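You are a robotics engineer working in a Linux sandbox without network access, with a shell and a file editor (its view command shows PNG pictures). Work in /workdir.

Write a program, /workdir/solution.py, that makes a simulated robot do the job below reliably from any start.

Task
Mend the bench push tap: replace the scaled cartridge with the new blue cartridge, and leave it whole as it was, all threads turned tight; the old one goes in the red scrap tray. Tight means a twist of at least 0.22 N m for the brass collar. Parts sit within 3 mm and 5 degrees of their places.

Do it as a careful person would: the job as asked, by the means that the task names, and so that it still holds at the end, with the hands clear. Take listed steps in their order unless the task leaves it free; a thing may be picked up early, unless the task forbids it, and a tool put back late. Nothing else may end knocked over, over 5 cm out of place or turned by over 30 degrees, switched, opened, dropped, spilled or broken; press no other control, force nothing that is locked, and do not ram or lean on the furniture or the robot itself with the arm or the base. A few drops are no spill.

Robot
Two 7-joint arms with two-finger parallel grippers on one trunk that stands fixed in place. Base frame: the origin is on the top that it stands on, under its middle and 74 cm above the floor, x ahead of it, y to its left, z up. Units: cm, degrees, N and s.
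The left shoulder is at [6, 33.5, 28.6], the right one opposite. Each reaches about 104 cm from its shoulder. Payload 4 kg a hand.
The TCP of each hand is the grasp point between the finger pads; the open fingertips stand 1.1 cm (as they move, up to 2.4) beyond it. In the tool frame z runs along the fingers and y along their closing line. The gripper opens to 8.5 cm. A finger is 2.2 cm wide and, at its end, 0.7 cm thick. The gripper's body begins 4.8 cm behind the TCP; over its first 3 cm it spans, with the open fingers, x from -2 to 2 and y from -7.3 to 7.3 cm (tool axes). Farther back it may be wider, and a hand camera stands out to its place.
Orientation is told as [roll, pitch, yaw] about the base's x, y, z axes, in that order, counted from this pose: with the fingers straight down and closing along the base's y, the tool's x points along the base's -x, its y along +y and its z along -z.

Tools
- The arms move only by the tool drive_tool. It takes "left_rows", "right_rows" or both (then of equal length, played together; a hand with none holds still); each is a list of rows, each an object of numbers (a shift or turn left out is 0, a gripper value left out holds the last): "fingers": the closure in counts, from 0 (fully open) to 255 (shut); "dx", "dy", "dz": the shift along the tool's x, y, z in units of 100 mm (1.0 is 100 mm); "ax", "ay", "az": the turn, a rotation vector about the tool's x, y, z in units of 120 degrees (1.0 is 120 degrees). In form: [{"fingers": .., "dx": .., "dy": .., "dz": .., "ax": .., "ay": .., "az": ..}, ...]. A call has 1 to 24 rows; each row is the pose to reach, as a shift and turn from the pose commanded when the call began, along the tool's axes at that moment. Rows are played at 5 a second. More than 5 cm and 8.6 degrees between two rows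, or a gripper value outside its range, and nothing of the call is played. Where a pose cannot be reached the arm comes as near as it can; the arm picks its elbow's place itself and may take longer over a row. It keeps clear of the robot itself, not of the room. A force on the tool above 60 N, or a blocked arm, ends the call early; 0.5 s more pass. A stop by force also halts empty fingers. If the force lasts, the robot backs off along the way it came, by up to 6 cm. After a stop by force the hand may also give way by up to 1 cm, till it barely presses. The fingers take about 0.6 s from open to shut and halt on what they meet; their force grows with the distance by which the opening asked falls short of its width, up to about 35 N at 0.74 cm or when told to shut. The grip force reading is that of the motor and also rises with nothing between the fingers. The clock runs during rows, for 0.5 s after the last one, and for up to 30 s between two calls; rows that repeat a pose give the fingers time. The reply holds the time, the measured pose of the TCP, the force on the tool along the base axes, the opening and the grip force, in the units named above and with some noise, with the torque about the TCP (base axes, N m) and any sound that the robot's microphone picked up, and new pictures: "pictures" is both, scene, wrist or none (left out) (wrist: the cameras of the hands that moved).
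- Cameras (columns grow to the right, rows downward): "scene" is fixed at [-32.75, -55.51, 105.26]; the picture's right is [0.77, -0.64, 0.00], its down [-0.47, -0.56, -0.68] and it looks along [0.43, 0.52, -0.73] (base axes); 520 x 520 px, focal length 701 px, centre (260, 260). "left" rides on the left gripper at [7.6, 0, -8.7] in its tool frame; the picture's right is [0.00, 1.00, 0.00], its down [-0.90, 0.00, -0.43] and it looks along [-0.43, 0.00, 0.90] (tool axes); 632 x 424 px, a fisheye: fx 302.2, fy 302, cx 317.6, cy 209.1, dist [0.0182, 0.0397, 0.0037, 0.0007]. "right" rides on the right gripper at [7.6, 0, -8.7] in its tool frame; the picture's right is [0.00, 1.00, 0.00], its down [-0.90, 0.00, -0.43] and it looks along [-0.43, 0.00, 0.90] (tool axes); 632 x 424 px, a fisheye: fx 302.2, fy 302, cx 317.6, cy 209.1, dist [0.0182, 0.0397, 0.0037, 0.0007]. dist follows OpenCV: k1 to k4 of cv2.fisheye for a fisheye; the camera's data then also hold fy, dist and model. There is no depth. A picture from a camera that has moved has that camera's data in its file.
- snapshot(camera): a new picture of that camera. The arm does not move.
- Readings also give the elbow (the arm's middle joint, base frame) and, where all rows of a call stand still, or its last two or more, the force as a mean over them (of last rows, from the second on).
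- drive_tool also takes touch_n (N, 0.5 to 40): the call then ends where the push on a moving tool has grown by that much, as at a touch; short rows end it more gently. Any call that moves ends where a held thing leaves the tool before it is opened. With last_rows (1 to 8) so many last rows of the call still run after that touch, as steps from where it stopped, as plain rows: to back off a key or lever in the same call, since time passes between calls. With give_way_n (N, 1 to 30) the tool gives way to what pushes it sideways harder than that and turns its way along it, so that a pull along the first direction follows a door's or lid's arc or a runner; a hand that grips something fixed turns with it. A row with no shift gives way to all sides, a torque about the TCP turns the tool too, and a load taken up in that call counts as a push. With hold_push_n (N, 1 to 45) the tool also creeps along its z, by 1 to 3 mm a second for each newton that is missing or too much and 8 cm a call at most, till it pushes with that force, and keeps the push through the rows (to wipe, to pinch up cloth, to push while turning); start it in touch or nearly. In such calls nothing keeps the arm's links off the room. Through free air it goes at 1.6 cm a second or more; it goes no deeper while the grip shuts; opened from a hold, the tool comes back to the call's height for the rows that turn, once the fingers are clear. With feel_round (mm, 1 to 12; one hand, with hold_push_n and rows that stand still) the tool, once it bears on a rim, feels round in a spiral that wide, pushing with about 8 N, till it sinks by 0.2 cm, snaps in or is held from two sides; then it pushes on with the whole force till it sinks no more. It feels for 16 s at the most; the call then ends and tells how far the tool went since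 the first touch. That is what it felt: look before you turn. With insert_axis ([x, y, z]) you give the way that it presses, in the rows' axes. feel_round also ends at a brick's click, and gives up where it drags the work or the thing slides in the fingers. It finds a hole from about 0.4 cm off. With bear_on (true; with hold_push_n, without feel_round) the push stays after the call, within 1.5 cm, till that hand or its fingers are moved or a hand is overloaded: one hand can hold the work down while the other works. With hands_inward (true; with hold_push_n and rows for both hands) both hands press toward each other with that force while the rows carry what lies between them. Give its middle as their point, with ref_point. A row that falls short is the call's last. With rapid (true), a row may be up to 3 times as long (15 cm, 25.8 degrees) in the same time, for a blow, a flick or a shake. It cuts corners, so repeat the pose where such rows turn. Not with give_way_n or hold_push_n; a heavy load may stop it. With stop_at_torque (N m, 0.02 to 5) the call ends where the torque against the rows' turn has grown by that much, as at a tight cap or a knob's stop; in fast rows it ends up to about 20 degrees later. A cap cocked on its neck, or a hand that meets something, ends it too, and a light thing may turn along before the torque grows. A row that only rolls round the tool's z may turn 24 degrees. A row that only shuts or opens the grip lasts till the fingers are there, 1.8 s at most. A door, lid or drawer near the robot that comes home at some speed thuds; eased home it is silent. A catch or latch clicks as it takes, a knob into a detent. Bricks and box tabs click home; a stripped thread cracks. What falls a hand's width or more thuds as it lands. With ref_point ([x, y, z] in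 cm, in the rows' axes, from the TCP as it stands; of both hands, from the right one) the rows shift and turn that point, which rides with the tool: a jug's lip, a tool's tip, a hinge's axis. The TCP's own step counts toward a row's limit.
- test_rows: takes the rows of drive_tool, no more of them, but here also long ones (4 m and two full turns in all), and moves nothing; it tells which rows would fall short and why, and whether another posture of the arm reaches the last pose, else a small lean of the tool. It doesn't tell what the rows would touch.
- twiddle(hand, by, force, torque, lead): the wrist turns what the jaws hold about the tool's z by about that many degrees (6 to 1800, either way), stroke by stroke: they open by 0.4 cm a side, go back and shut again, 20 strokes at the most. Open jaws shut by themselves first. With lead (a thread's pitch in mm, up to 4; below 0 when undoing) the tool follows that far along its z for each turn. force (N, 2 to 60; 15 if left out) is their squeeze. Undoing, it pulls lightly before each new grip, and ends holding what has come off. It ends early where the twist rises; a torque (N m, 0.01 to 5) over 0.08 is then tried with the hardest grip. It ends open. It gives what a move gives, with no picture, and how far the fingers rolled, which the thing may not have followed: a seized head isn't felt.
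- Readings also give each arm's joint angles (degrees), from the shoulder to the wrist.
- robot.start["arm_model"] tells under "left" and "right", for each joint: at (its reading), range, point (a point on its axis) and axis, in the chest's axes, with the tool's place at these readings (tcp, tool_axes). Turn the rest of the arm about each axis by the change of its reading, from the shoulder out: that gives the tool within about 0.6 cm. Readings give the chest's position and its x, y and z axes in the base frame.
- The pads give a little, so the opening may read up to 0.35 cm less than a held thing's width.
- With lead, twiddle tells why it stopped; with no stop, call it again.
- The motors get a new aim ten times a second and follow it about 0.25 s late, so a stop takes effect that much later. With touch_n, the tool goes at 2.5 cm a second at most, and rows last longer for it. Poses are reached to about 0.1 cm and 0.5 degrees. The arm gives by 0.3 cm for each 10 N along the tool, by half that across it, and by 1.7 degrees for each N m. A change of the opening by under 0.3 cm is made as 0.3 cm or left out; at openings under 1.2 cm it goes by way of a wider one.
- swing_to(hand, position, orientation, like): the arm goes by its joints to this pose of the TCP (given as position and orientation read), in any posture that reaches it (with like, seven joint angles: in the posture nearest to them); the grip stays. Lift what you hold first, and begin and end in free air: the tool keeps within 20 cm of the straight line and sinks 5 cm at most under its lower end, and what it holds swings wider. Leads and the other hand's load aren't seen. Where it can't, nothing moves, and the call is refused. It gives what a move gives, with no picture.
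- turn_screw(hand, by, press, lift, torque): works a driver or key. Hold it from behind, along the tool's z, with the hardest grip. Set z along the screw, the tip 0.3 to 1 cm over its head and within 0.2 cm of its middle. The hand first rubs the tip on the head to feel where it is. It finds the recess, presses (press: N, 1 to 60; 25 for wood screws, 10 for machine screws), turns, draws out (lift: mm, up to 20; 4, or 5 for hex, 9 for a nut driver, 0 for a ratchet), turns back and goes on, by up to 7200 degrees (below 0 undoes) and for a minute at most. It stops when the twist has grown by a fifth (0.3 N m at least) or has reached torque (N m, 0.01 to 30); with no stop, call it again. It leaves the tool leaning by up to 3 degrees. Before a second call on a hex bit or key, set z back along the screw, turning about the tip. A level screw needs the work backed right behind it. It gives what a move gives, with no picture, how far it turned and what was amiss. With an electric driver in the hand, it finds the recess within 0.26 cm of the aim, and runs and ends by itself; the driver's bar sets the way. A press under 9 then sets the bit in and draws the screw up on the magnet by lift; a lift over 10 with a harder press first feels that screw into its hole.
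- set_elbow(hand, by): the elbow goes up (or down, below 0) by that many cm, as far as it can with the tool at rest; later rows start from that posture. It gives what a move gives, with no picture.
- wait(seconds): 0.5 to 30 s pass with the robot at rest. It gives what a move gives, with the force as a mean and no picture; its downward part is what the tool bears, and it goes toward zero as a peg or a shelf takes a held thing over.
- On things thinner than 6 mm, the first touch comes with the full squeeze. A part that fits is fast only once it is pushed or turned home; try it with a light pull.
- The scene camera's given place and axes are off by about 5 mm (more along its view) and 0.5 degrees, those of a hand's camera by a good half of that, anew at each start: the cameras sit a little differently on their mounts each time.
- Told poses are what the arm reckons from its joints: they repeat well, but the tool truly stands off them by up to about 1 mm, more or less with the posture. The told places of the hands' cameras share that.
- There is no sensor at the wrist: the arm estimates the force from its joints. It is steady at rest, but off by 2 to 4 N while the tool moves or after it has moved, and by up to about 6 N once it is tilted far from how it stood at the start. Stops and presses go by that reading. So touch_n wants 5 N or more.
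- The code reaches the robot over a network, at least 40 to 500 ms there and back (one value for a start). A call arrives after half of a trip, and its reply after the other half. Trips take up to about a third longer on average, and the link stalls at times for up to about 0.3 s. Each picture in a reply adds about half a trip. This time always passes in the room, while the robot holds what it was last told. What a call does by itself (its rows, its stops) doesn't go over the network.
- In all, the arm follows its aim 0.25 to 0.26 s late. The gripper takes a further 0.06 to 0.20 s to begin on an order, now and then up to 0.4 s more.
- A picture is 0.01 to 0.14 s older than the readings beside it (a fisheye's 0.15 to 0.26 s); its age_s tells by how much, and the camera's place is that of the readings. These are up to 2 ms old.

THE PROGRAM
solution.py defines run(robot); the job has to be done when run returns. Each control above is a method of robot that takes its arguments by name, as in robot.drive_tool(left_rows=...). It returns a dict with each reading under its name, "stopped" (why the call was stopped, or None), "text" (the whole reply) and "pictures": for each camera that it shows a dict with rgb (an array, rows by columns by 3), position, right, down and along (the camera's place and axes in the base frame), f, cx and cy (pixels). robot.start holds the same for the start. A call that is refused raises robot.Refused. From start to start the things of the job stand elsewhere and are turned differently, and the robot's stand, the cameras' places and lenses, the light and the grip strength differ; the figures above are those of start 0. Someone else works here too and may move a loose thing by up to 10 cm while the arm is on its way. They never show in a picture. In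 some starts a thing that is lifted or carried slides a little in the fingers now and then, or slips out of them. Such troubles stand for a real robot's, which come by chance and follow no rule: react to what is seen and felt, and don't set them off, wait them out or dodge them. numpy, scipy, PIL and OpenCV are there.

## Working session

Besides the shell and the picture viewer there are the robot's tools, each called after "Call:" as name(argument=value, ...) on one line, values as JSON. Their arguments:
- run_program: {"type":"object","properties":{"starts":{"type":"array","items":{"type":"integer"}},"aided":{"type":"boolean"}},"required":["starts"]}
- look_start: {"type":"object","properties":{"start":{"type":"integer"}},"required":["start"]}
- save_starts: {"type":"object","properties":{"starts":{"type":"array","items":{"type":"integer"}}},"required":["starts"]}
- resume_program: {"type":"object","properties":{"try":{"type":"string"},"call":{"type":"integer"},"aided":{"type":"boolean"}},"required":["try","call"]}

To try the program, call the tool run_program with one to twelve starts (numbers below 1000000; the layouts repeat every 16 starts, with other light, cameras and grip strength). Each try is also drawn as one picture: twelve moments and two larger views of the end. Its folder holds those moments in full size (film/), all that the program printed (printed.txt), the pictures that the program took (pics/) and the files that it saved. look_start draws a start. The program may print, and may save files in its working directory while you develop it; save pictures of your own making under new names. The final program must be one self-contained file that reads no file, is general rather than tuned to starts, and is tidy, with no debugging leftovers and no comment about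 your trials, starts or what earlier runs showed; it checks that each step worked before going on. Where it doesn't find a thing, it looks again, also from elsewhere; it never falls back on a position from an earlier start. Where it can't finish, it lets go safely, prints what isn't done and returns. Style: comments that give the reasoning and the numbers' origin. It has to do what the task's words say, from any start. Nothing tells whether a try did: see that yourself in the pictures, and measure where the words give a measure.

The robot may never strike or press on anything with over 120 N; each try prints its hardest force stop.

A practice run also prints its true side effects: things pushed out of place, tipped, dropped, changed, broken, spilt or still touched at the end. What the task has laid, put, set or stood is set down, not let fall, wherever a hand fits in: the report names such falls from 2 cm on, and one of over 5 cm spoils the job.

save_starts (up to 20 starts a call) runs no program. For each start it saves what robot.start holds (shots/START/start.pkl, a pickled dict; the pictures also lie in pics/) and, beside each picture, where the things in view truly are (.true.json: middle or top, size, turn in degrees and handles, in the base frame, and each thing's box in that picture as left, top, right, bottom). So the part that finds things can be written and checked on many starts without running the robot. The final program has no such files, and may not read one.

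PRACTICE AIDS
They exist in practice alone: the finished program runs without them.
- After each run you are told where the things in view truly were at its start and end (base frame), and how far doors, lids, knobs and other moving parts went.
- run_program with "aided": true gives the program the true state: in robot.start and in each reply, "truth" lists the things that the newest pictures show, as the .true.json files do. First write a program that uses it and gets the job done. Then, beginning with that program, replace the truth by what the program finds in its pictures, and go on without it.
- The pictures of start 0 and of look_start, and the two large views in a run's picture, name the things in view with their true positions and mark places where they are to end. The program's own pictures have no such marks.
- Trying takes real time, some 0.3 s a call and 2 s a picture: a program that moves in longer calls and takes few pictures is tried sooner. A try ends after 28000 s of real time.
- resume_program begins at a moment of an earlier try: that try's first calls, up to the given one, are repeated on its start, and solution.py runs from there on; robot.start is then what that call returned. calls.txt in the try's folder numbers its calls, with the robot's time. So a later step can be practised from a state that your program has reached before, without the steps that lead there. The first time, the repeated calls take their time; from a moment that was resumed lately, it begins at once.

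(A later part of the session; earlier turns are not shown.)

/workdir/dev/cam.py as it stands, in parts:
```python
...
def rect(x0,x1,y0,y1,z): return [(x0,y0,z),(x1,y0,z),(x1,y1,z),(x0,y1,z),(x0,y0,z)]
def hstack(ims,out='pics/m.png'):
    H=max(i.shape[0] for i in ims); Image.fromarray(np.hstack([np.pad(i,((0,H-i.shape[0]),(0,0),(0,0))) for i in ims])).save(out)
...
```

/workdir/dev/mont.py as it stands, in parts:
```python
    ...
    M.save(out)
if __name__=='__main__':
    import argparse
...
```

Call:
run_program(starts=[1,3,4,5,7,8,10,11], aided=true)

```text
start 1: the program crashed; ended at 250 s after 174 calls; force stops 0; side effects: none; picture: runs/015_start1/film.png
truly, at the start (base frame, cm): blue cartridge middle [15.6, -22.9, 3.2], turned 138.0 degrees; chrome push cap middle [19.0, -1.0, 12.1], turned -90.0 degrees; scrap top [15.0, 19.0, 0.4], turned -87.0 degrees; push tap leaflet middle [36.4, -3.0, 13.3], turned -82.0 degrees; dispenser tank body middle [18.5, -51.0, 7.6], turned -90.0 degrees; tank hood middle [18.5, -40.5, 1.7], turned -86.0 degrees
truly, at the end (base frame, cm): blue cartridge middle [19.1, -1.0, 10.6], turned 34.0 degrees; brass collar middle [10.3, -12.9, 1.1], turned -71.0 degrees; chrome push cap middle [19.0, -14.0, 2.6], turned -55.0 degrees; scaled cartridge middle [15.1, 19.1, 3.6], turned -88.0 degrees; scrap top [15.0, 19.0, 0.4], turned -87.0 degrees; push tap leaflet middle [36.4, -3.0, 13.3], turned -82.0 degrees; dispenser tank body middle [18.5, -51.0, 7.6], turned -90.0 degrees; tank hood middle [18.5, -40.5, 1.7], turned -86.0 degrees; dispenser leaflet middle [38.9, -66.0, 13.3], turned -90.0 degrees; red scrap tray middle [15.0, 19.0, 1.6], turned -87.0 degrees; orange lock knob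 middle [6.5, -43.5, 0.7], turned 90.0 degrees
 [-2.2, 1.9, -0.2] Tz -0.3 w 6.04 j7 44.6 ez 59.3  
   shot 41 find brass collar {'blue': ([19.1, -1.0, 10.6], 0, 34.0), 'brass': ([9.0, -12.0, 1.1], 0, -72.0), 'chrome': ([19.0, -14.0, 2.6], 0, -55.0), 'scaled': ([15.1, 19.1, 3.6], 0, -88.0)}
 246.3 l fingers  [9.06, -11.93, 2.57] [0.3, -0.3, 33.6] F [-1.6, 1.7, 0.7] Tz -0.22 w 3.91 j7 44.2 ez 59.31  
   shot 42 held brass collar {'blue': ([19.1, -1.0, 10.6], 0, 34.0), 'brass': ([9.0, -12.0, 1.1], 0, -71.0), 'chrome': ([19.0, -14.0, 2.6], 0, -55.0), 'scaled': ([15.1, 19.1, 3.6], 0, -88.0)}
 247.7 l play  [9.04, -11.97, 13.69] [-0.1, -0.2, 33.6] F [-0.1, -0.4, 0.1] Tz -0.38 w 1.31 j7 47.7 ez 64.4 stopped in row 4 (left hand): the held thing left the tool; the commanded pose is now the measured one 
Not done: Lost()
   shot 43 lost {'blue': ([19.1, -1.0, 10.6], 0, 34.0), 'brass': ([10.3, -12.9, 1.1], 0, -71.0), 'chrome': ([19.0, -14.0, 2.6], 0, -55.0), 'scaled': ([15.1, 19.1, 3.6], 0, -88.0)}
 249.7 l play  [9.05, -11.92, 26.05] [0.0, -0.2, 33.6] F [-0.6, 1.5, -1.0] Tz -0.11 w 0.0 j7 51.3 ez 67.2  
Traceback (most recent call last):
  File "solution.py", line 699, in run
    job.fit_collar()
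    ~~~~~~~~~~~~~~^^
  File "solution.py", line 660, in fit_collar
    height = self.lower_onto_tap(arm, COLLAR, 13.7, STROKE[arm.side == "right"], 6.0)
  File "solution.py", line 590, in lower_onto_tap
    self.travel(arm, pose_for(self.grip, self.bench.tap + (entry + 2.0) * UP, yaw))
    ~~~~~~~~~~~^^^^^^^^^^^^^^^^^^^^^^^^^^^^^^^^^^^^^^^^^^^^^^^^^^^^^^^^^^^^^^^^^^^^
  File "solution.py", line 463, in travel
    if arm.go(*self.route(arm, goal)):
       ~~~~~~^^^^^^^^^^^^^^^^^^^^^^^^
  File "solution.py", line 184, in go
    return self.play(poses[:-1], **options)
           ~~~~~~~~~^^^^^^^^^^^^^^^^^^^^^^^
  File "solution.py", line 173, in play
    raise Lost
<run_path>.Lost

During handling of the above exception, another exception occurred:

Traceback (most recent call last):
  File "solution.py", line 704, in run
    job.active.go(job.active.aim.at_height(26))
    ~~~~~~~~~~~~~^^^^^^^^^^^^^^^^^^^^^^^^^^^^^^
  File "solution.py", line 184, in go
    return self.play(poses[:-1], **options)
           ~~~~~~~~~^^^^^^^^^^^^^^^^^^^^^^^
  File "solution.py", line 173, in play
    raise Lost
<run_path>.Lost

start 3: the program ran to its end; ended at 404 s after 235 calls; force stops 0; side effects: none; picture: runs/015_start3/film.png
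truly, at the start (base frame, cm): blue cartridge middle [9.4, -8.1, 3.2], turned -117.0 degrees; chrome push cap middle [19.0, -1.0, 12.1], turned -90.0 degrees; scrap top [15.0, 19.0, 0.4], turned -87.0 degrees; push tap leaflet middle [37.5, -10.5, 13.3], turned -85.0 degrees; red scrap tray middle [15.0, 19.0, 1.6], turned -87.0 degrees
truly, at the end (base frame, cm): chrome push cap middle [19.0, -1.0, 12.1], turned -90.0 degrees; scaled cartridge middle [15.1, 19.0, 3.6], turned -88.0 degrees; scrap top [15.0, 19.0, 0.4], turned -87.0 degrees; dispenser tank body middle [18.5, -51.0, 7.6], turned -90.0 degrees; dispenser leaflet middle [38.9, -66.0, 13.3], turned -90.0 degrees
-0.1, 45.5] F [0.8, -0.5, -0.7] Tz -0.01 w 6.85 j7 88.9 ez 59.42  
 378.6 l play  [18.97, -14.03, 10.18] [0.0, -0.1, 45.0] F [0.8, -1.5, -0.7] Tz 0.04 w 6.85 j7 89.1 ez 59.4  
 381.9 l play {'touch_n': 8.0} [19.04, -14.07, 3.66] [0.1, -0.1, 45.0] F [0.1, 0.5, 1.0] Tz 0.12 w 6.85 j7 92.9 ez 56.3  
   shot 48 find chrome cap {'blue': ([18.9, -1.0, 10.6], 0, -31.0), 'brass': ([19.0, -1.0, 10.7], 0, -123.0), 'chrome': ([19.0, -14.0, 2.6], 0, -55.0), 'scaled': ([15.1, 19.0, 3.6], 0, -88.0)}
 384.1 l fingers  [19.04, -14.05, 3.62] [0.0, -0.1, 45.0] F [0.6, 0.5, 0.7] Tz 0.09 w 4.72 j7 93.1 ez 56.3  
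   shot 49 held chrome cap {'blue': ([18.9, -1.0, 10.6], 0, -31.0), 'brass': ([19.0, -1.0, 10.7], 0, -123.0), 'chrome': ([19.1, -14.0, 2.6], 0, -55.0), 'scaled': ([15.1, 19.0, 3.6], 0, -88.0)}
 388.1 l play  [18.94, -0.97, 19.22] [-0.2, -0.1, 10.2] F [0.6, -0.3, -0.5] Tz 0.09 w 4.72 j7 117.7 ez 68.5  
   shot 50 held chrome cap {'blue': ([18.9, -1.0, 10.6], 0, -31.0), 'brass': ([19.0, -1.0, 10.7], 0, -123.0), 'chrome': ([19.0, -1.0, 18.2], 0, -90.0), 'scaled': ([15.1, 19.0, 3.6], 0, -88.0)}
 389.6 l play  [19.02, -1.02, 17.95] [-0.4, -0.1, 10.2] F [0.0, 0.1, 0.7] Tz 0.09 w 4.72 j7 118.8 ez 68.2  
 390.6 l play  [18.86, -0.96, 17.95] [-0.3, -0.1, 10.2] F [1.0, 0.0, 0.0] Tz 0.1 w 4.72 j7 118.5 ez 68.21  
 391.5 l play  [18.96, -0.93, 17.93] [-0.3, -0.1, 10.2] F [0.6, 0.3, -0.6] Tz 0.04 w 4.72 j7 118.7 ez 68.21  
   shot 51 held chrome cap {'blue': ([18.9, -1.0, 10.6], 0, -31.0), 'brass': ([19.0, -1.0, 10.7], 0, -123.0), 'chrome': ([19.0, -0.9, 16.9], 0, -90.0), 'scaled': ([15.1, 19.0, 3.6], 0, -88.0)}
 394.9 l play {'touch_n': 25.0} [18.97, -1.0, 13.13] [-0.2, 0.0, 10.7] F [-2.0, 3.1, 16.3] Tz 0.01 w 4.72 j7 123.7 ez 66.71  ['heard: snap']
   shot 52 held chrome cap {'blue': ([18.9, -1.0, 10.6], 0, -31.0), 'brass': ([19.0, -1.0, 10.7], 0, -123.0), 'chrome': ([19.0, -1.0, 12.1], 0, -90.0), 'scaled': ([15.1, 19.0, 3.6], 0, -88.0)}
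   note cap foot 9.56
 396.9 l fingers 6.8 [18.97, -1.0, 13.12] [-0.2, 0.0, 10.7] F [-0.2, 0.1, 0.4] Tz 0.0 w 6.8 j7 123.5 ez 66.71  
 398.3 l play  [18.98, -0.93, 18.52] [-0.3, 0.0, 10.7] F [-0.1, -1.1, -0.8] Tz -0.04 w 6.8 j7 117.0 ez 68.4  
   shot 53 after fit chrome cap {'blue': ([18.9, -1.0, 10.6], 0, -31.0), 'brass': ([19.0, -1.0, 10.7], 0, -123.0), 'chrome': ([19.0, -1.0, 12.1], 0, -90.0), 'scaled': ([15.1, 19.0, 3.6], 0, -88.0)}
 403.7 l play  [31.83, 52.07, 45.03] [0.0, -0.3, 116.1] F [0.0, 1.0, -0.1] Tz -0.06 w 6.8 j7 62.1 ez 65.19

start 4: the program ran to its end; ended at 457 s after 238 calls; force stops 0; side effects: none; picture: runs/015_start4/film.png
truly, at the start (base frame, cm): blue cartridge middle [8.7, -16.7, 3.2], turned -111.0 degrees; chrome push cap middle [19.0, -1.0, 12.1], turned -90.0 degrees; scrap top [15.0, 19.0, 0.4], turned -87.0 degrees; push tap leaflet middle [36.5, 2.7, 13.3], turned -85.0 degrees; tank hood middle [18.5, -40.5, 1.7], turned -86.0 degrees
truly, at the end (base frame, cm): chrome push cap middle [19.0, -1.0, 12.1], turned -91.0 degrees; scaled cartridge middle [15.1, 19.0, 3.6], turned -88.0 degrees; scrap top [15.0, 19.0, 0.4], turned -87.0 degrees; dispenser tank body middle [18.5, -51.0, 7.6], turned -90.0 degrees; dispenser leaflet middle [38.9, -66.0, 13.3], turned -90.0 degrees
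 10.12] [-0.1, 0.0, 45.1] F [-1.3, 1.2, 0.7] Tz -0.08 w 6.8 j7 90.2 ez 59.22  
 427.6 l play  [19.16, -13.98, 10.18] [-0.1, 0.0, 45.2] F [-1.3, 1.3, 0.9] Tz -0.08 w 6.8 j7 90.1 ez 59.2  
 431.2 l play {'touch_n': 8.0} [19.14, -13.98, 3.66] [-0.1, 0.0, 45.2] F [0.0, 0.5, 0.0] Tz -0.26 w 6.8 j7 93.9 ez 56.09  
   shot 48 find chrome cap {'blue': ([19.1, -1.0, 10.6], 0, -136.0), 'brass': ([19.0, -1.0, 10.7], 0, 25.0), 'chrome': ([19.1, -14.0, 2.6], 0, -55.0), 'scaled': ([15.1, 19.0, 3.6], 0, -88.0)}
 433.9 l fingers  [19.1, -14.02, 3.67] [0.3, 0.1, 45.1] F [0.1, 0.1, 0.3] Tz -0.2 w 4.72 j7 93.9 ez 56.09  
   shot 49 held chrome cap {'blue': ([19.1, -1.0, 10.6], 0, -136.0), 'brass': ([19.0, -1.0, 10.7], 0, 25.0), 'chrome': ([19.1, -14.1, 2.6], 0, -56.0), 'scaled': ([15.1, 19.0, 3.6], 0, -88.0)}
 438.2 l play  [19.1, -0.99, 19.37] [0.4, 0.0, 10.6] F [0.8, 1.0, 0.7] Tz -0.07 w 4.72 j7 117.3 ez 68.41  
   shot 50 held chrome cap {'blue': ([19.1, -1.0, 10.6], 0, -136.0), 'brass': ([19.0, -1.0, 10.7], 0, 25.0), 'chrome': ([19.0, -1.0, 18.3], 0, -91.0), 'scaled': ([15.1, 19.0, 3.6], 0, -88.0)}
 440.2 l play  [19.17, -0.96, 18.1] [0.4, 0.0, 10.6] F [-0.5, 2.2, -0.1] Tz -0.2 w 4.72 j7 119.3 ez 68.02  
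 441.3 l play  [19.1, -1.05, 17.99] [0.4, 0.0, 10.6] F [-0.2, 2.3, -0.2] Tz -0.18 w 4.72 j7 119.3 ez 68.0  
 442.4 l play  [19.1, -1.05, 18.0] [0.4, 0.0, 10.6] F [-0.2, 2.3, -0.1] Tz -0.18 w 4.72 j7 119.3 ez 68.0  
   shot 51 held chrome cap {'blue': ([19.1, -1.0, 10.6], 0, -136.0), 'brass': ([19.0, -1.0, 10.7], 0, 25.0), 'chrome': ([19.1, -1.1, 16.9], 0, -91.0), 'scaled': ([15.1, 19.0, 3.6], 0, -88.0)}
 446.1 l play {'touch_n': 25.0} [19.05, -0.98, 13.17] [0.3, 0.1, 10.2] F [-4.6, 4.1, 17.5] Tz -0.08 w 4.72 j7 125.2 ez 66.51  ['heard: snap']
   shot 52 held chrome cap {'blue': ([19.1, -1.0, 10.6], 0, -136.0), 'brass': ([19.0, -1.0, 10.7], 0, 25.0), 'chrome': ([19.0, -1.0, 12.1], 0, -91.0), 'scaled': ([15.1, 19.0, 3.6], 0, -88.0)}
   note cap foot 9.55
 449.0 l fingers 6.8 [19.05, -0.98, 13.17] [0.3, 0.1, 10.2] F [-2.8, -0.2, 1.7] Tz -0.11 w 6.8 j7 125.1 ez 66.49  
 450.3 l play  [19.13, -0.99, 18.63] [0.1, 0.1, 10.2] F [-0.9, 1.3, 0.0] Tz -0.1 w 6.8 j7 118.7 ez 68.2  
   shot 53 after fit chrome cap {'blue': ([19.1, -1.0, 10.6], 0, -136.0), 'brass': ([19.0, -1.0, 10.7], 0, 25.0), 'chrome': ([19.0, -1.0, 12.1], 0, -91.0), 'scaled': ([15.1, 19.0, 3.6], 0, -88.0)}
 456.5 l play  [32.24, 51.81, 45.16] [-0.1, -0.2, 115.1] F [-0.5, 0.7, 1.8] Tz -0.08 w 6.8 j7 62.4 ez 65.19

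start 5: the program ran to its end; ended at 365 s after 234 calls; force stops 0; side effects: none; picture: runs/015_start5/film.png
truly, at the start (base frame, cm): blue cartridge middle [9.1, -9.0, 3.2], turned -17.0 degrees; chrome push cap middle [19.0, -1.0, 12.1], turned -90.0 degrees; scrap top [15.0, 19.0, 0.4], turned -87.0 degrees; push tap leaflet middle [35.0, -7.0, 13.3], turned -96.0 degrees
truly, at the end (base frame, cm): chrome push cap middle [19.0, -1.0, 12.1], turned -124.0 degrees; scaled cartridge middle [15.5, 19.0, 3.6], turned -89.0 degrees; scrap top [15.0, 19.0, 0.4], turned -87.0 degrees; dispenser tank body middle [18.5, -51.0, 7.6], turned -90.0 degrees; dispenser leaflet middle [38.9, -66.0, 13.3], turned -90.0 degrees
7.01, -14.1, 10.16] [0.0, -0.2, 43.4] F [0.1, -0.7, 1.6] Tz 0.08 w 6.76 j7 86.4 ez 60.0  
   shot 47 find chrome cap {'blue': ([18.9, -1.0, 10.6], 0, 68.0), 'brass': ([19.0, -1.0, 10.7], 0, -141.0), 'chrome': ([17.0, -14.1, 2.6], 0, -91.0), 'scaled': ([15.5, 19.0, 3.6], 0, -89.0)}
 344.0 l play  [17.0, -14.1, 10.14] [-0.1, -0.1, 43.4] F [0.4, -0.9, 1.3] Tz 0.07 w 6.8 j7 86.5 ez 60.0  
 347.2 l play {'touch_n': 8.0} [17.01, -14.08, 3.65] [0.0, -0.1, 43.5] F [-1.8, -1.1, 3.3] Tz 0.2 w 6.76 j7 90.3 ez 56.99  
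   shot 48 find chrome cap {'blue': ([18.9, -1.0, 10.6], 0, 68.0), 'brass': ([19.0, -1.0, 10.7], 0, -141.0), 'chrome': ([17.0, -14.1, 2.6], 0, -91.0), 'scaled': ([15.5, 19.0, 3.6], 0, -89.0)}
 349.1 l fingers  [17.02, -14.09, 3.65] [-0.1, -0.1, 43.4] F [-1.9, -0.9, 3.1] Tz 0.2 w 4.71 j7 90.4 ez 56.99  
   shot 49 held chrome cap {'blue': ([18.9, -1.0, 10.6], 0, 68.0), 'brass': ([19.0, -1.0, 10.7], 0, -141.0), 'chrome': ([17.0, -14.1, 2.6], 0, -91.0), 'scaled': ([15.5, 19.0, 3.6], 0, -89.0)}
 352.6 l play  [19.04, -0.96, 19.31] [-0.3, -0.1, 11.0] F [0.5, -0.3, 0.3] Tz 0.21 w 4.71 j7 114.8 ez 68.7  
   shot 50 held chrome cap {'blue': ([18.9, -1.0, 10.6], 0, 68.0), 'brass': ([19.0, -1.0, 10.7], 0, -141.0), 'chrome': ([19.0, -1.0, 18.2], 0, -124.0), 'scaled': ([15.5, 19.0, 3.6], 0, -89.0)}
 353.8 l play  [19.06, -0.99, 18.06] [-0.3, -0.1, 11.1] F [-1.1, 0.3, 1.7] Tz 0.13 w 4.71 j7 116.6 ez 68.3  
   shot 51 held chrome cap {'blue': ([18.9, -1.0, 10.6], 0, 68.0), 'brass': ([19.0, -1.0, 10.7], 0, -141.0), 'chrome': ([19.1, -1.0, 17.0], 0, -124.0), 'scaled': ([15.5, 19.0, 3.6], 0, -89.0)}
 356.8 l play {'touch_n': 25.0} [19.02, -0.98, 13.16] [-0.1, -0.1, 11.0] F [-1.3, 4.4, 18.4] Tz -0.03 w 4.71 j7 121.7 ez 66.81  ['heard: snap']
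   shot 52 held chrome cap {'blue': ([18.9, -1.0, 10.6], 0, 68.0), 'brass': ([19.0, -1.0, 10.7], 0, -141.0), 'chrome': ([19.0, -1.0, 12.1], 0, -124.0), 'scaled': ([15.5, 19.0, 3.6], 0, -89.0)}
   note cap foot 9.5
 358.6 l fingers 6.8 [19.02, -0.97, 13.16] [-0.2, -0.1, 11.0] F [0.8, 1.2, 1.9] Tz -0.03 w 6.8 j7 121.5 ez 66.81  
 359.6 l play  [19.03, -0.93, 18.52] [-0.3, -0.1, 11.0] F [-0.8, -1.1, 1.1] Tz 0.12 w 6.8 j7 115.6 ez 68.5  
   shot 53 after fit chrome cap {'blue': ([18.9, -1.0, 10.6], 0, 68.0), 'brass': ([19.0, -1.0, 10.7], 0, -141.0), 'chrome': ([19.0, -1.0, 12.1], 0, -124.0), 'scaled': ([15.5, 19.0, 3.6], 0, -89.0)}
 365.1 l play  [32.03, 51.97, 45.0] [0.0, -0.2, 115.3] F [-1.0, -0.5, 0.1] Tz 0.03 w 6.8 j7 64.8 ez 65.71

start 7: the program ran to its end; ended at 369 s after 237 calls; force stops 0; side effects: none; picture: runs/015_start7/film.png
truly, at the start (base frame, cm): blue cartridge middle [5.7, -14.3, 3.2], turned -110.0 degrees; chrome push cap middle [19.0, -1.0, 12.1], turned -90.0 degrees; scrap top [15.0, 19.0, 0.4], turned -87.0 degrees; push tap leaflet middle [39.7, -8.3, 13.3], turned -90.0 degrees
truly, at the end (base frame, cm): chrome push cap middle [19.0, -1.0, 12.1], turned -91.0 degrees; scaled cartridge middle [14.9, 18.7, 3.6], turned -88.0 degrees; scrap top [15.0, 19.0, 0.4], turned -87.0 degrees; dispenser tank body middle [18.5, -51.0, 7.6], turned -90.0 degrees; dispenser leaflet middle [38.9, -66.0, 13.3], turned -90.0 degrees
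([18.9, -14.0, 2.6], 0, -56.0), 'scaled': ([14.9, 18.7, 3.6], 0, -88.0)}
 347.1 l play  [18.85, -14.04, 10.22] [0.0, 0.1, 45.2] F [-1.4, 1.1, -0.3] Tz 0.06 w 6.87 j7 93.0 ez 58.4  
 347.8 l play  [18.84, -14.03, 10.11] [0.0, 0.1, 45.2] F [-1.9, 0.7, -0.4] Tz 0.09 w 6.87 j7 93.0 ez 58.4  
 348.6 l play  [18.84, -14.04, 10.13] [0.0, 0.1, 45.2] F [-1.8, 0.8, -0.4] Tz 0.09 w 6.87 j7 93.0 ez 58.4  
 351.8 l play {'touch_n': 8.0} [18.93, -14.0, 3.66] [0.0, 0.1, 45.2] F [-0.2, 1.0, 2.4] Tz 0.21 w 6.87 j7 97.4 ez 55.21  
   shot 48 find chrome cap {'blue': ([19.1, -1.0, 10.6], 0, -130.0), 'brass': ([19.0, -1.0, 10.7], 0, 25.0), 'chrome': ([18.9, -14.0, 2.6], 0, -56.0), 'scaled': ([14.9, 18.7, 3.6], 0, -88.0)}
 353.6 l fingers  [18.9, -14.06, 3.63] [0.0, -0.2, 45.2] F [0.2, -0.1, 2.1] Tz 0.13 w 4.72 j7 96.8 ez 55.1  
   shot 49 held chrome cap {'blue': ([19.1, -1.0, 10.6], 0, -130.0), 'brass': ([19.0, -1.0, 10.7], 0, 25.0), 'chrome': ([18.9, -14.0, 2.6], 1, -56.0), 'scaled': ([14.9, 18.7, 3.6], 0, -88.0)}
 357.2 l play  [18.97, -1.08, 19.34] [-0.2, -0.2, 10.6] F [0.5, 0.4, 1.7] Tz 0.03 w 4.72 j7 120.5 ez 68.1  
   shot 50 held chrome cap {'blue': ([19.1, -1.0, 10.6], 0, -130.0), 'brass': ([19.0, -1.0, 10.7], 0, 25.0), 'chrome': ([19.0, -1.1, 18.2], 1, -91.0), 'scaled': ([14.9, 18.7, 3.6], 0, -88.0)}
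 358.3 l play  [19.0, -0.99, 18.06] [-0.2, -0.2, 10.6] F [-0.5, -0.9, -1.1] Tz 0.0 w 4.72 j7 121.7 ez 67.79  
   shot 51 held chrome cap {'blue': ([19.1, -1.0, 10.6], 0, -130.0), 'brass': ([19.0, -1.0, 10.7], 0, 25.0), 'chrome': ([19.0, -1.0, 17.0], 1, -91.0), 'scaled': ([14.9, 18.7, 3.6], 0, -88.0)}
 361.2 l play {'touch_n': 25.0} [19.01, -1.01, 13.12] [0.0, 0.1, 10.7] F [-0.7, 0.9, 14.8] Tz 0.22 w 4.68 j7 127.8 ez 66.19  ['heard: snap']
   shot 52 held chrome cap {'blue': ([19.1, -1.0, 10.6], 0, -130.0), 'brass': ([19.0, -1.0, 10.7], 0, 25.0), 'chrome': ([19.0, -1.0, 12.1], 0, -91.0), 'scaled': ([14.9, 18.7, 3.6], 0, -88.0)}
   note cap foot 9.43
 362.9 l fingers 6.8 [19.01, -1.01, 13.12] [0.0, 0.1, 10.7] F [-0.4, -1.4, 1.9] Tz 0.22 w 6.8 j7 127.7 ez 66.2  
 363.9 l play  [19.01, -1.05, 18.61] [-0.5, -0.3, 10.7] F [-0.3, 0.0, -0.6] Tz -0.09 w 6.8 j7 121.2 ez 68.0  
   shot 53 after fit chrome cap {'blue': ([19.1, -1.0, 10.6], 0, -130.0), 'brass': ([19.0, -1.0, 10.7], 0, 25.0), 'chrome': ([19.0, -1.0, 12.1], 0, -91.0), 'scaled': ([14.9, 18.7, 3.6], 0, -88.0)}
 369.4 l play  [31.96, 51.92, 45.08] [-0.1, 0.0, 115.2] F [-1.4, -2.0, -0.4] Tz -0.15 w 6.8 j7 64.7 ez 65.71

start 8: the program ran to its end; ended at 387 s after 239 calls; force stops 0; side effects: none; picture: runs/015_start8/film.png
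truly, at the start (base frame, cm): blue cartridge middle [9.0, -21.2, 3.2], turned 67.0 degrees; chrome push cap middle [19.0, -1.0, 12.1], turned -90.0 degrees; scrap top [15.0, 19.0, 0.4], turned -87.0 degrees; push tap leaflet middle [34.7, -9.3, 13.3], turned -91.0 degrees; red scrap tray middle [15.0, 19.0, 1.6], turned -87.0 degrees
truly, at the end (base frame, cm): chrome push cap middle [19.0, -1.0, 12.1], turned -92.0 degrees; scaled cartridge middle [15.1, 18.9, 3.6], turned -88.0 degrees; scrap top [15.0, 19.0, 0.4], turned -87.0 degrees; dispenser tank body middle [18.5, -51.0, 7.6], turned -90.0 degrees; dispenser leaflet middle [38.9, -66.0, 13.3], turned -90.0 degrees
 find chrome cap {'blue': ([19.0, -1.0, 10.6], 0, 116.0), 'brass': ([19.0, -1.0, 10.7], 0, 54.0), 'chrome': ([17.1, -14.0, 2.6], 0, -57.0), 'scaled': ([15.1, 18.9, 3.6], 0, -88.0)}
 364.6 l play  [17.24, -13.99, 10.19] [0.1, 0.3, 43.7] F [-0.7, -0.9, -1.1] Tz 0.12 w 6.84 j7 93.4 ez 58.49  
 365.4 l play  [17.13, -14.04, 10.17] [0.0, -0.2, 43.1] F [-0.7, -1.0, -0.7] Tz 0.04 w 6.84 j7 93.1 ez 58.39  
 368.7 l play {'touch_n': 8.0} [17.18, -13.99, 3.59] [0.1, -0.2, 43.1] F [0.5, -1.4, -0.1] Tz 0.06 w 6.84 j7 97.2 ez 55.4  
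   shot 48 find chrome cap {'blue': ([19.0, -1.0, 10.6], 0, 116.0), 'brass': ([19.0, -1.0, 10.7], 0, 54.0), 'chrome': ([17.1, -14.0, 2.6], 0, -57.0), 'scaled': ([15.1, 18.9, 3.6], 0, -88.0)}
 370.7 l fingers  [17.21, -14.01, 3.67] [0.0, -0.2, 43.2] F [1.3, -0.2, 0.0] Tz -0.07 w 4.72 j7 97.2 ez 55.42  
   shot 49 held chrome cap {'blue': ([19.0, -1.0, 10.6], 0, 116.0), 'brass': ([19.0, -1.0, 10.7], 0, 54.0), 'chrome': ([17.1, -14.0, 2.6], 0, -58.0), 'scaled': ([15.1, 18.9, 3.6], 0, -88.0)}
 374.4 l play  [19.11, -1.06, 19.3] [0.0, -0.2, 10.6] F [1.5, -1.2, -1.5] Tz 0.15 w 4.68 j7 121.4 ez 67.9  
   shot 50 held chrome cap {'blue': ([19.0, -1.0, 10.6], 0, 116.0), 'brass': ([19.0, -1.0, 10.7], 0, 54.0), 'chrome': ([19.0, -1.0, 17.7], 1, -92.0), 'scaled': ([15.1, 18.9, 3.6], 0, -88.0)}
 375.5 l play  [19.09, -1.07, 18.59] [0.1, -0.2, 10.7] F [0.1, -0.2, 0.0] Tz 0.05 w 4.68 j7 121.9 ez 67.7  
   shot 51 held chrome cap {'blue': ([19.0, -1.0, 10.6], 0, 116.0), 'brass': ([19.0, -1.0, 10.7], 0, 54.0), 'chrome': ([19.0, -1.0, 17.1], 1, -92.0), 'scaled': ([15.1, 18.9, 3.6], 0, -88.0)}
 378.6 l play {'touch_n': 25.0} [19.1, -1.05, 13.62] [0.3, -0.4, 10.7] F [-1.9, 3.4, 14.4] Tz 0.24 w 4.68 j7 127.3 ez 66.09  ['heard: snap']
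   shot 52 held chrome cap {'blue': ([19.0, -1.0, 10.6], 0, 116.0), 'brass': ([19.0, -1.0, 10.7], 0, 54.0), 'chrome': ([19.0, -1.0, 12.1], 0, -92.0), 'scaled': ([15.1, 18.9, 3.6], 0, -88.0)}
   note cap foot 9.47
 380.3 l fingers 6.8 [19.1, -1.04, 13.61] [0.3, -0.5, 10.7] F [0.5, -1.0, -0.5] Tz 0.15 w 6.8 j7 127.1 ez 66.09  
 381.4 l play  [19.16, -1.05, 18.5] [0.0, -0.5, 10.7] F [1.8, -1.0, -2.0] Tz 0.05 w 6.77 j7 121.3 ez 67.79  
   shot 53 after fit chrome cap {'blue': ([19.0, -1.0, 10.6], 0, 116.0), 'brass': ([19.0, -1.0, 10.7], 0, 54.0), 'chrome': ([19.0, -1.0, 12.1], 0, -92.0), 'scaled': ([15.1, 18.9, 3.6], 0, -88.0)}
 387.1 l play  [31.91, 51.89, 45.11] [-0.1, 0.0, 115.4] F [-0.6, -0.9, -0.1] Tz 0.1 w 6.8 j7 63.8 ez 65.51

start 10: the program ran to its end; ended at 370 s after 232 calls; force stops 0; side effects: none; picture: runs/015_start10/film.png
truly, at the start (base frame, cm): blue cartridge middle [25.4, -3.8, 3.2], turned 9.0 degrees; chrome push cap middle [19.0, -1.0, 12.1], turned -90.0 degrees; scrap top [15.0, 19.0, 0.4], turned -87.0 degrees; push tap leaflet middle [39.1, 3.3, 13.3], turned -92.0 degrees; red scrap tray middle [15.0, 19.0, 1.6], turned -87.0 degrees
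truly, at the end (base frame, cm): chrome push cap middle [19.0, -1.0, 12.1], turned -90.0 degrees; scaled cartridge middle [15.3, 19.1, 3.6], turned -88.0 degrees; scrap top [15.0, 19.0, 0.4], turned -87.0 degrees; dispenser tank body middle [18.5, -51.0, 7.6], turned -90.0 degrees; dispenser leaflet middle [38.9, -66.0, 13.3], turned -90.0 degrees
4 l play  [18.92, -14.02, 10.18] [0.1, -0.3, 45.3] F [0.4, 0.4, 0.0] Tz -0.15 w 6.87 j7 92.2 ez 58.41  
   shot 47 find chrome cap {'blue': ([19.0, -1.0, 10.6], 0, 15.0), 'brass': ([19.0, -1.0, 10.7], 0, 25.0), 'chrome': ([18.9, -14.0, 2.6], 0, -55.0), 'scaled': ([15.3, 19.1, 3.6], 0, -88.0)}
 348.4 l play  [18.92, -14.02, 10.18] [0.1, -0.3, 45.3] F [0.4, 0.1, -0.2] Tz -0.16 w 6.87 j7 92.2 ez 58.41  
 351.6 l play {'touch_n': 8.0} [18.94, -13.96, 3.63] [0.2, -0.3, 45.3] F [0.5, 0.4, 0.3] Tz 0.05 w 6.87 j7 96.3 ez 55.21  
   shot 48 find chrome cap {'blue': ([19.0, -1.0, 10.6], 0, 15.0), 'brass': ([19.0, -1.0, 10.7], 0, 25.0), 'chrome': ([18.9, -14.0, 2.6], 0, -55.0), 'scaled': ([15.3, 19.1, 3.6], 0, -88.0)}
 353.6 l fingers  [18.92, -13.97, 3.67] [0.1, -0.3, 44.9] F [0.9, -0.5, 0.3] Tz 0.06 w 4.71 j7 96.6 ez 55.3  
   shot 49 held chrome cap {'blue': ([19.0, -1.0, 10.6], 0, 15.0), 'brass': ([19.0, -1.0, 10.7], 0, 25.0), 'chrome': ([18.9, -14.0, 2.6], 0, -56.0), 'scaled': ([15.3, 19.1, 3.6], 0, -88.0)}
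 357.2 l play  [19.05, -1.0, 19.29] [0.1, -0.5, 10.5] F [0.6, -0.2, 0.9] Tz 0.01 w 4.71 j7 120.2 ez 68.09  
   shot 50 held chrome cap {'blue': ([19.0, -1.0, 10.6], 0, 15.0), 'brass': ([19.0, -1.0, 10.7], 0, 25.0), 'chrome': ([19.0, -1.0, 18.2], 0, -90.0), 'scaled': ([15.3, 19.1, 3.6], 0, -88.0)}
 358.4 l play  [19.05, -0.99, 18.03] [0.1, -0.4, 10.5] F [0.0, -0.6, -0.8] Tz -0.01 w 4.71 j7 121.4 ez 67.79  
   shot 51 held chrome cap {'blue': ([19.0, -1.0, 10.6], 0, 15.0), 'brass': ([19.0, -1.0, 10.7], 0, 25.0), 'chrome': ([19.0, -1.0, 16.9], 0, -90.0), 'scaled': ([15.3, 19.1, 3.6], 0, -88.0)}
 361.5 l play {'touch_n': 25.0} [19.02, -1.03, 13.15] [0.1, -0.2, 10.4] F [-2.2, 2.0, 17.5] Tz -0.04 w 4.71 j7 127.7 ez 66.09  ['heard: snap']
   shot 52 held chrome cap {'blue': ([19.0, -1.0, 10.6], 0, 15.0), 'brass': ([19.0, -1.0, 10.7], 0, 25.0), 'chrome': ([19.0, -1.0, 12.1], 0, -90.0), 'scaled': ([15.3, 19.1, 3.6], 0, -88.0)}
   note cap foot 9.51
 363.8 l fingers 6.8 [19.02, -1.02, 13.15] [0.1, -0.3, 10.5] F [0.9, -0.4, 0.7] Tz -0.1 w 6.81 j7 127.5 ez 66.09  
 364.8 l play  [19.05, -0.96, 18.52] [0.2, -0.6, 10.5] F [1.7, -1.4, 0.5] Tz -0.1 w 6.81 j7 121.0 ez 67.81  
   shot 53 after fit chrome cap {'blue': ([19.0, -1.0, 10.6], 0, 15.0), 'brass': ([19.0, -1.0, 10.7], 0, 25.0), 'chrome': ([19.0, -1.0, 12.1], 0, -90.0), 'scaled': ([15.3, 19.1, 3.6], 0, -88.0)}
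 370.4 l play  [32.05, 51.89, 45.12] [-0.1, 0.0, 115.4] F [3.1, -0.7, 0.8] Tz -0.01 w 6.81 j7 64.2 ez 65.58

start 11: the program ran to its end; ended at 418 s after 235 calls; force stops 0; side effects: none; picture: runs/015_start11/film.png
truly, at the start (base frame, cm): blue cartridge middle [18.9, 8.4, 3.2], turned 79.0 degrees; chrome push cap middle [19.0, -1.0, 12.1], turned -90.0 degrees; scrap top [15.0, 19.0, 0.4], turned -87.0 degrees; push tap leaflet middle [35.7, 3.3, 13.3], turned -85.0 degrees; red scrap tray middle [15.0, 19.0, 1.6], turned -87.0 degrees
truly, at the end (base frame, cm): chrome push cap middle [19.0, -1.0, 12.1], turned -91.0 degrees; scaled cartridge middle [15.4, 19.2, 3.6], turned -88.0 degrees; scrap top [15.0, 19.0, 0.4], turned -87.0 degrees; dispenser tank body middle [18.5, -51.0, 7.6], turned -90.0 degrees; dispenser leaflet middle [38.9, -66.0, 13.3], turned -90.0 degrees
 10.16] [0.0, -0.1, 45.5] F [0.2, 0.3, -0.7] Tz 0.08 w 6.86 j7 93.3 ez 58.19  
 391.1 l play  [18.98, -13.93, 10.17] [0.0, -0.1, 45.5] F [0.0, 0.2, -0.7] Tz 0.04 w 6.86 j7 93.2 ez 58.2  
 394.6 l play {'touch_n': 8.0} [19.02, -13.92, 3.62] [0.0, -0.1, 45.5] F [1.0, -1.3, -0.8] Tz 0.12 w 6.86 j7 97.2 ez 55.1  
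   shot 48 find chrome cap {'blue': ([19.0, -1.1, 10.6], 0, 143.0), 'brass': ([19.0, -1.0, 10.7], 0, 25.0), 'chrome': ([19.0, -13.9, 2.6], 0, -55.0), 'scaled': ([15.4, 19.2, 3.6], 0, -88.0)}
 396.9 l fingers  [19.01, -13.93, 3.65] [0.0, -0.1, 45.5] F [1.0, -1.2, -0.8] Tz 0.09 w 4.72 j7 97.2 ez 55.1  
   shot 49 held chrome cap {'blue': ([19.0, -1.1, 10.6], 0, 143.0), 'brass': ([19.0, -1.0, 10.7], 0, 25.0), 'chrome': ([19.0, -13.9, 2.6], 0, -56.0), 'scaled': ([15.4, 19.2, 3.6], 0, -88.0)}
 401.0 l play  [19.06, -1.0, 19.22] [-0.1, -0.1, 10.5] F [-0.2, 0.0, -1.4] Tz 0.09 w 4.72 j7 120.8 ez 68.09  
   shot 50 held chrome cap {'blue': ([19.0, -1.1, 10.6], 0, 143.0), 'brass': ([19.0, -1.0, 10.7], 0, 25.0), 'chrome': ([19.1, -1.0, 18.1], 0, -91.0), 'scaled': ([15.4, 19.2, 3.6], 0, -88.0)}
 402.6 l play  [19.03, -1.01, 18.07] [-0.1, -0.1, 10.5] F [-0.5, 0.0, -1.1] Tz 0.07 w 4.72 j7 122.6 ez 67.7  
 403.6 l play  [18.91, -1.0, 18.08] [-0.1, -0.1, 10.5] F [0.7, 0.6, -2.0] Tz 0.15 w 4.72 j7 122.4 ez 67.7  
 404.6 l play  [18.94, -1.01, 18.08] [-0.1, -0.1, 10.5] F [0.5, 0.6, -2.0] Tz 0.13 w 4.72 j7 122.5 ez 67.7  
   shot 51 held chrome cap {'blue': ([19.0, -1.1, 10.6], 0, 143.0), 'brass': ([19.0, -1.0, 10.7], 0, 25.0), 'chrome': ([19.0, -1.0, 17.0], 0, -91.0), 'scaled': ([15.4, 19.2, 3.6], 0, -88.0)}
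 408.0 l play {'touch_n': 25.0} [19.0, -0.99, 13.15] [-0.2, 0.0, 10.6] F [-0.4, 2.6, 14.1] Tz 0.04 w 4.72 j7 128.5 ez 66.1  ['heard: snap']
   shot 52 held chrome cap {'blue': ([19.0, -1.1, 10.6], 0, 143.0), 'brass': ([19.0, -1.0, 10.7], 0, 25.0), 'chrome': ([19.0, -1.0, 12.1], 0, -91.0), 'scaled': ([15.4, 19.2, 3.6], 0, -88.0)}
   note cap foot 9.48
 410.5 l fingers 6.8 [19.0, -0.98, 13.15] [-0.2, 0.0, 10.6] F [0.5, 0.1, -1.7] Tz 0.0 w 6.8 j7 128.4 ez 66.1  
 411.7 l play  [18.95, -0.98, 18.48] [-0.3, 0.0, 10.7] F [0.4, -0.1, -1.2] Tz -0.26 w 6.8 j7 122.1 ez 67.81  
   shot 53 after fit chrome cap {'blue': ([19.0, -1.1, 10.6], 0, 143.0), 'brass': ([19.0, -1.0, 10.7], 0, 25.0), 'chrome': ([19.0, -1.0, 12.1], 0, -91.0), 'scaled': ([15.4, 19.2, 3.6], 0, -88.0)}
 417.7 l play  [31.9, 52.02, 44.94] [0.3, -0.1, 115.5] F [0.5, 0.7, -1.8] Tz -0.17 w 6.8 j7 64.2 ez 65.5
```

```bash
cd /workdir && cat > dev/slides.py <<'E'
import sys,pickle,glob,numpy as np
from scipy.spatial.transform import Rotation as R
FD=np.diag([-1.,1,-1])
N={'chrome cap':'chrome push cap'}
for d in sys.argv[1:]:
    print(d)
    out=[]
    for f in sorted(glob.glob(d+'/v*.pkl')):
        v=pickle.load(open(f,'rb'))
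        if not v['held']: continue
        T={t['name']:t for t in v['truth']}
        t=T.get(N.get(v['held'],v['held']))
        if t is None: out.append(f'{f[-7:-4]} {v["held"][:3]} none'); continue
        A=R.from_euler('xyz',v['angles'],degrees=True).as_matrix()@FD
        c=A.T@(np.array(t['centre'])-v['at'])
        out.append(f'{f[-7:-4]}{v["held"][:2]} {c[0]:.1f},{c[1]:.1f},{c[2]:.1f} t{t["tilt"]}')
    print(' | '.join(out))
E
python dev/slides.py runs/015_start* runs/014_start2; python -c "
import pickle;v=pickle.load(open('runs/015_start1/v042.pkl','rb'));print(v['truth'][1]);print({k:(x if k!='rgb' else x.shape) for k,x in v['pic'].items()})"
```

```text
runs/015_start1
016ch -0.0,-0.0,1.0 t0 | 017ch -0.1,-0.0,1.0 t0 | 018ch 0.0,0.0,1.1 t0 | 019ch -0.0,-0.0,1.0 t0 | 022br 0.1,0.0,1.4 t1 | 023br 0.0,0.0,1.4 t0 | 024br 0.1,0.0,1.8 t0 | 025br 0.1,-0.0,1.7 t0 | 028sc 0.0,-0.0,3.3 t1 | 029sc 0.0,-0.0,3.3 t1 | 030sc 0.0,-0.0,3.3 t1 | 031sc 0.0,-0.1,3.3 t1 | 035bl -0.3,-0.0,3.3 t0 | 036bl -0.2,-0.0,3.3 t0 | 037bl -0.3,-0.0,3.3 t0 | 038bl -0.4,0.0,3.4 t0 | 042br 0.1,-0.0,1.5 t0 | 043br -0.5,-1.4,12.6 t0
runs/015_start10
016ch -0.0,0.0,1.0 t0 | 017ch 0.0,0.0,1.1 t0 | 018ch -0.1,-0.1,1.0 t0 | 019ch -0.0,0.0,1.0 t0 | 022br -0.0,0.0,1.5 t0 | 023br 0.0,-0.0,1.5 t0 | 024br 0.0,0.0,1.9 t0 | 025br 0.0,-0.1,1.9 t0 | 028sc 0.2,0.1,3.2 t2 | 029sc 0.2,0.1,3.2 t1 | 030sc 0.2,0.0,3.2 t1 | 031sc 0.2,0.1,3.2 t1 | 035bl 0.0,0.1,3.2 t1 | 036bl 0.0,0.1,3.3 t1 | 037bl 0.1,0.1,3.3 t0 | 038bl 0.0,0.1,3.3 t0 | 042br -0.2,-0.0,1.5 t0 | 043br -0.2,0.0,1.5 t0 | 044br -0.1,-0.0,1.5 t0 | 045br -0.2,-0.0,2.0 t0 | 049ch 0.0,-0.0,1.1 t0 | 050ch 0.1,0.0,1.1 t0 | 051ch 0.1,-0.0,1.1 t0 | 052ch 0.0,0.0,1.1 t0
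runs/015_start11
016ch 0.0,-0.0,1.0 t0 | 017ch -0.0,-0.0,1.1 t0 | 018ch 0.1,-0.0,1.1 t0 | 019ch 0.0,0.0,1.0 t0 | 022br -0.1,0.0,1.5 t0 | 023br -0.1,-0.1,1.4 t0 | 024br -0.0,-0.1,1.5 t1 | 025br 0.0,-0.0,1.4 t0 | 028sc 0.3,-0.0,3.1 t1 | 029sc 0.2,-0.0,3.1 t1 | 030sc 0.3,-0.1,3.1 t1 | 031sc 0.2,-0.0,3.0 t1 | 035bl -0.0,-0.0,3.1 t0 | 036bl 0.0,0.1,3.5 t1 | 037bl 0.0,0.0,3.4 t1 | 038bl 0.0,-0.1,3.4 t1 | 042br -0.0,0.0,1.5 t0 | 043br -0.2,0.0,1.6 t0 | 044br -0.1,0.0,1.6 t0 | 045br -0.1,0.0,1.6 t0 | 049ch -0.0,0.0,1.1 t0 | 050ch -0.0,-0.0,1.1 t0 | 051ch -0.1,0.0,1.1 t0 | 052ch 0.0,-0.0,1.1 t0
runs/015_start3
016ch 0.0,-0.0,1.0 t0 | 017ch 0.0,0.0,1.1 t0 | 018ch 0.1,-0.0,1.0 t0 | 019ch 0.0,-0.0,1.0 t0 | 022br -0.0,-0.1,1.5 t0 | 023br -0.0,0.0,1.5 t0 | 024br -0.0,0.0,1.4 t0 | 025br -0.1,-0.0,1.4 t0 | 028sc -0.0,0.0,3.1 t0 | 029sc -0.0,0.1,3.1 t0 | 030sc 0.1,0.0,3.1 t0 | 031sc 0.0,-0.0,3.1 t0 | 035bl -0.0,0.0,3.1 t0 | 036bl -0.1,0.1,3.2 t0 | 037bl -0.1,0.1,3.2 t0 | 038bl -0.1,0.1,3.1 t0 | 042br -0.1,-0.0,1.5 t0 | 043br -0.1,-0.0,1.5 t0 | 044br -0.1,0.0,1.5 t0 | 045br -0.1,-0.0,1.5 t0 | 049ch -0.1,-0.0,1.0 t0 | 050ch -0.1,-0.0,1.0 t0 | 051ch -0.0,0.0,1.0 t0 | 052ch -0.0,-0.0,1.0 t0
runs/015_start4
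016ch 0.0,-0.0,1.0 t0 | 017ch 0.1,0.0,1.1 t0 | 018ch 0.1,-0.1,1.1 t0 | 019ch 0.1,-0.1,1.0 t0 | 022br 0.1,-0.1,1.5 t0 | 023br 0.1,-0.1,1.5 t0 | 024br 0.0,-0.1,2.0 t0 | 025br 0.1,-0.1,2.0 t0 | 028sc 0.1,0.1,3.0 t1 | 029sc 0.1,0.2,3.1 t1 | 030sc 0.1,0.1,2.9 t1 | 031sc 0.0,0.0,3.0 t1 | 035bl -0.0,-0.0,3.1 t0 | 036bl -0.0,-0.0,4.1 t0 | 037bl -0.0,-0.0,4.1 t0 | 038bl -0.1,-0.0,4.1 t0 | 042br -0.1,-0.1,1.5 t0 | 043br 0.0,-0.1,1.5 t0 | 044br 0.0,-0.0,1.5 t0 | 045br -0.0,-0.1,1.6 t0 | 049ch 0.1,-0.1,1.1 t0 | 050ch 0.1,0.0,1.1 t0 | 051ch 0.0,-0.1,1.1 t0 | 052ch 0.1,-0.0,1.1 t0
runs/015_start5
016ch -0.0,-0.0,1.0 t0 | 017ch 0.0,-0.0,1.1 t0 | 018ch -0.0,0.0,1.1 t0 | 019ch -0.0,-0.1,1.1 t0 | 022br 0.1,-0.0,1.4 t0 | 023br -0.0,0.0,1.4 t0 | 024br 0.1,0.0,1.4 t1 | 025br 0.0,0.1,1.4 t0 | 028sc 0.3,-0.0,3.1 t1 | 029sc 0.3,0.0,3.3 t0 | 030sc 0.3,-0.0,3.6 t0 | 031sc 0.3,-0.0,3.5 t0 | 035bl 0.0,0.0,3.1 t0 | 036bl -0.1,-0.0,3.2 t0 | 037bl 0.0,-0.1,3.2 t0 | 038bl 0.0,-0.1,3.2 t0 | 042br -0.0,-0.0,1.5 t0 | 043br 0.1,-0.0,1.6 t0 | 044br 0.0,-0.0,1.6 t0 | 045br 0.0,0.0,1.6 t0 | 049ch 0.0,0.0,1.0 t0 | 050ch 0.0,-0.0,1.1 t0 | 051ch -0.0,-0.0,1.1 t0 | 052ch 0.0,-0.0,1.1 t0
runs/015_start7
016ch 0.0,0.0,1.1 t0 | 017ch -0.0,0.0,1.1 t0 | 018ch -0.0,0.0,1.1 t0 | 019ch 0.0,0.1,1.1 t0 | 022br -0.0,0.0,1.5 t0 | 023br -0.1,-0.0,1.4 t0 | 024br -0.1,-0.0,1.5 t0 | 025br -0.0,-0.0,1.4 t0 | 028sc -0.0,-0.0,2.9 t1 | 029sc -0.0,0.1,3.0 t0 | 030sc -0.0,-0.0,3.0 t0 | 031sc -0.0,-0.0,2.9 t0 | 035bl -0.1,0.0,3.1 t0 | 036bl 0.0,-0.0,3.1 t0 | 037bl -0.0,0.0,3.2 t0 | 038bl -0.0,0.0,3.1 t0 | 042br 0.1,-0.0,1.6 t0 | 043br 0.1,-0.0,1.8 t0 | 044br 0.1,0.0,1.7 t0 | 045br 0.1,0.0,1.7 t0 | 049ch -0.0,0.0,1.0 t1 | 050ch -0.0,-0.0,1.1 t1 | 051ch 0.0,-0.0,1.1 t1 | 052ch 0.0,0.0,1.0 t0
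runs/015_start8
016ch -0.1,0.1,1.0 t0 | 017ch -0.1,0.0,1.0 t0 | 018ch -0.0,0.1,1.1 t0 | 019ch -0.1,0.0,1.0 t0 | 022br -0.1,-0.0,1.5 t0 | 023br -0.2,-0.0,1.4 t1 | 024br -0.2,-0.0,1.5 t1 | 025br -0.2,-0.0,1.5 t0 | 028sc 0.1,0.0,3.1 t0 | 029sc 0.1,-0.0,3.1 t0 | 030sc 0.1,-0.0,3.2 t0 | 031sc 0.1,-0.1,3.1 t0 | 035bl 0.7,0.0,3.4 t0 | 036bl 0.7,0.1,3.4 t0 | 037bl 0.7,0.1,3.4 t0 | 038bl 0.7,0.1,3.4 t0 | 042br -0.0,0.0,1.5 t0 | 043br 0.0,0.1,2.0 t0 | 044br 0.0,0.1,2.0 t1 | 045br -0.0,0.0,2.0 t0 | 049ch 0.1,0.1,1.1 t0 | 050ch 0.1,0.1,1.6 t1 | 051ch 0.1,0.1,1.5 t1 | 052ch 0.1,0.1,1.5 t0
runs/014_start2
016ch 0.0,-0.0,1.0 t0 | 017ch 0.0,0.0,1.0 t0 | 018ch 0.1,-0.1,1.0 t0 | 019ch -0.0,-0.0,1.0 t0 | 022br 0.1,0.1,1.5 t0 | 023br 0.1,0.0,1.5 t0 | 024br 0.1,0.0,1.4 t0 | 025br 0.1,-0.0,1.4 t0 | 028sc -0.2,-0.0,3.1 t0 | 029sc -0.1,-0.0,3.0 t0 | 030sc -0.1,-0.1,3.1 t0 | 031sc -0.2,0.1,3.0 t0 | 035bl -0.3,-0.1,3.3 t0 | 036bl -0.4,0.0,3.3 t0 | 037bl -0.3,0.0,3.3 t0 | 038bl -0.4,0.0,3.2 t0 | 042br 0.0,-0.0,1.5 t0 | 043br 0.1,-0.0,1.5 t0 | 044br 0.0,0.0,1.6 t0 | 045br 0.1,0.0,1.5 t0 | 049ch 0.2,-0.0,1.0 t0 | 050ch 0.1,0.0,1.1 t0 | 051ch 0.1,-0.0,1.1 t0 | 052ch 0.1,-0.0,1.1 t0
{'name': 'brass collar', 'centre': [9.0, -12.0, 1.1], 'size': [4.1, 4.1, 2.1], 'yaw': -71.0, 'tilt': 0, 'foot_top_z': [0.0, 2.1]}
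{'position': array([  2.8 , -16.22,  11.18]), 'right': array([-0.5526,  0.8334,  0.0048]), 'down': array([0.7514, 0.4957, 0.4354]), 'along': array([ 0.3605,  0.2442, -0.9002]), 'f': 302.2, 'cx': 317.6, 'cy': 209.1, 'fy': 302.0, 'dist': array([0.0182, 0.0397, 0.0037, 0.0007]), 'model': 'fisheye', 'age_s': 0.201, 'rgb': (424, 632, 3)}
```

```bash
cd /workdir && cat > dev/vm.py <<'E'
import sys,pickle,numpy as np,cv2
from PIL import Image
def load(f): return pickle.load(open(f,'rb'))
def sheet(ims,cols,out='pics/m.png'):
    h=max(i.shape[0] for i in ims);w=max(i.shape[1] for i in ims)
    M=np.zeros((h*((len(ims)+cols-1)//cols),w*cols,3),np.uint8)
    for k,i in enumerate(ims): M[(k//cols)*h:(k//cols)*h+i.shape[0],(k%cols)*w:(k%cols)*w+i.shape[1]]=i
    Image.fromarray(M).save(out)
def label(im,t):
    im=np.ascontiguousarray(im); cv2.putText(im,t,(2,12),0,0.4,(255,0,255),1); return im
if __name__=='__main__':
    import argparse
    p=argparse.ArgumentParser();p.add_argument('files',nargs='+');p.add_argument('-c',type=int,default=3);p.add_argument('-s',type=float,default=1);p.add_argument('-k',default=None)
    a=p.parse_args(); ims=[]
    for f in a.files:
        v=load(f); im=v['pic']['rgb']
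        if a.k: x0,y0,x1,y1=map(int,a.k.split(',')); im=im[y0:y1,x0:x1]
        im=cv2.resize(im,None,fx=a.s,fy=a.s,interpolation=cv2.INTER_AREA if a.s<1 else cv2.INTER_CUBIC)
        ims.append(label(im,f[9:-4]+' '+v['tag']))
    sheet(ims,a.c)
E
python dev/vm.py runs/015_start{1,3,4,5,7,8,10,11}/v001.pkl runs/014_start2/v001.pkl -c 3 -s 0.8
```

```text
(no output)
```

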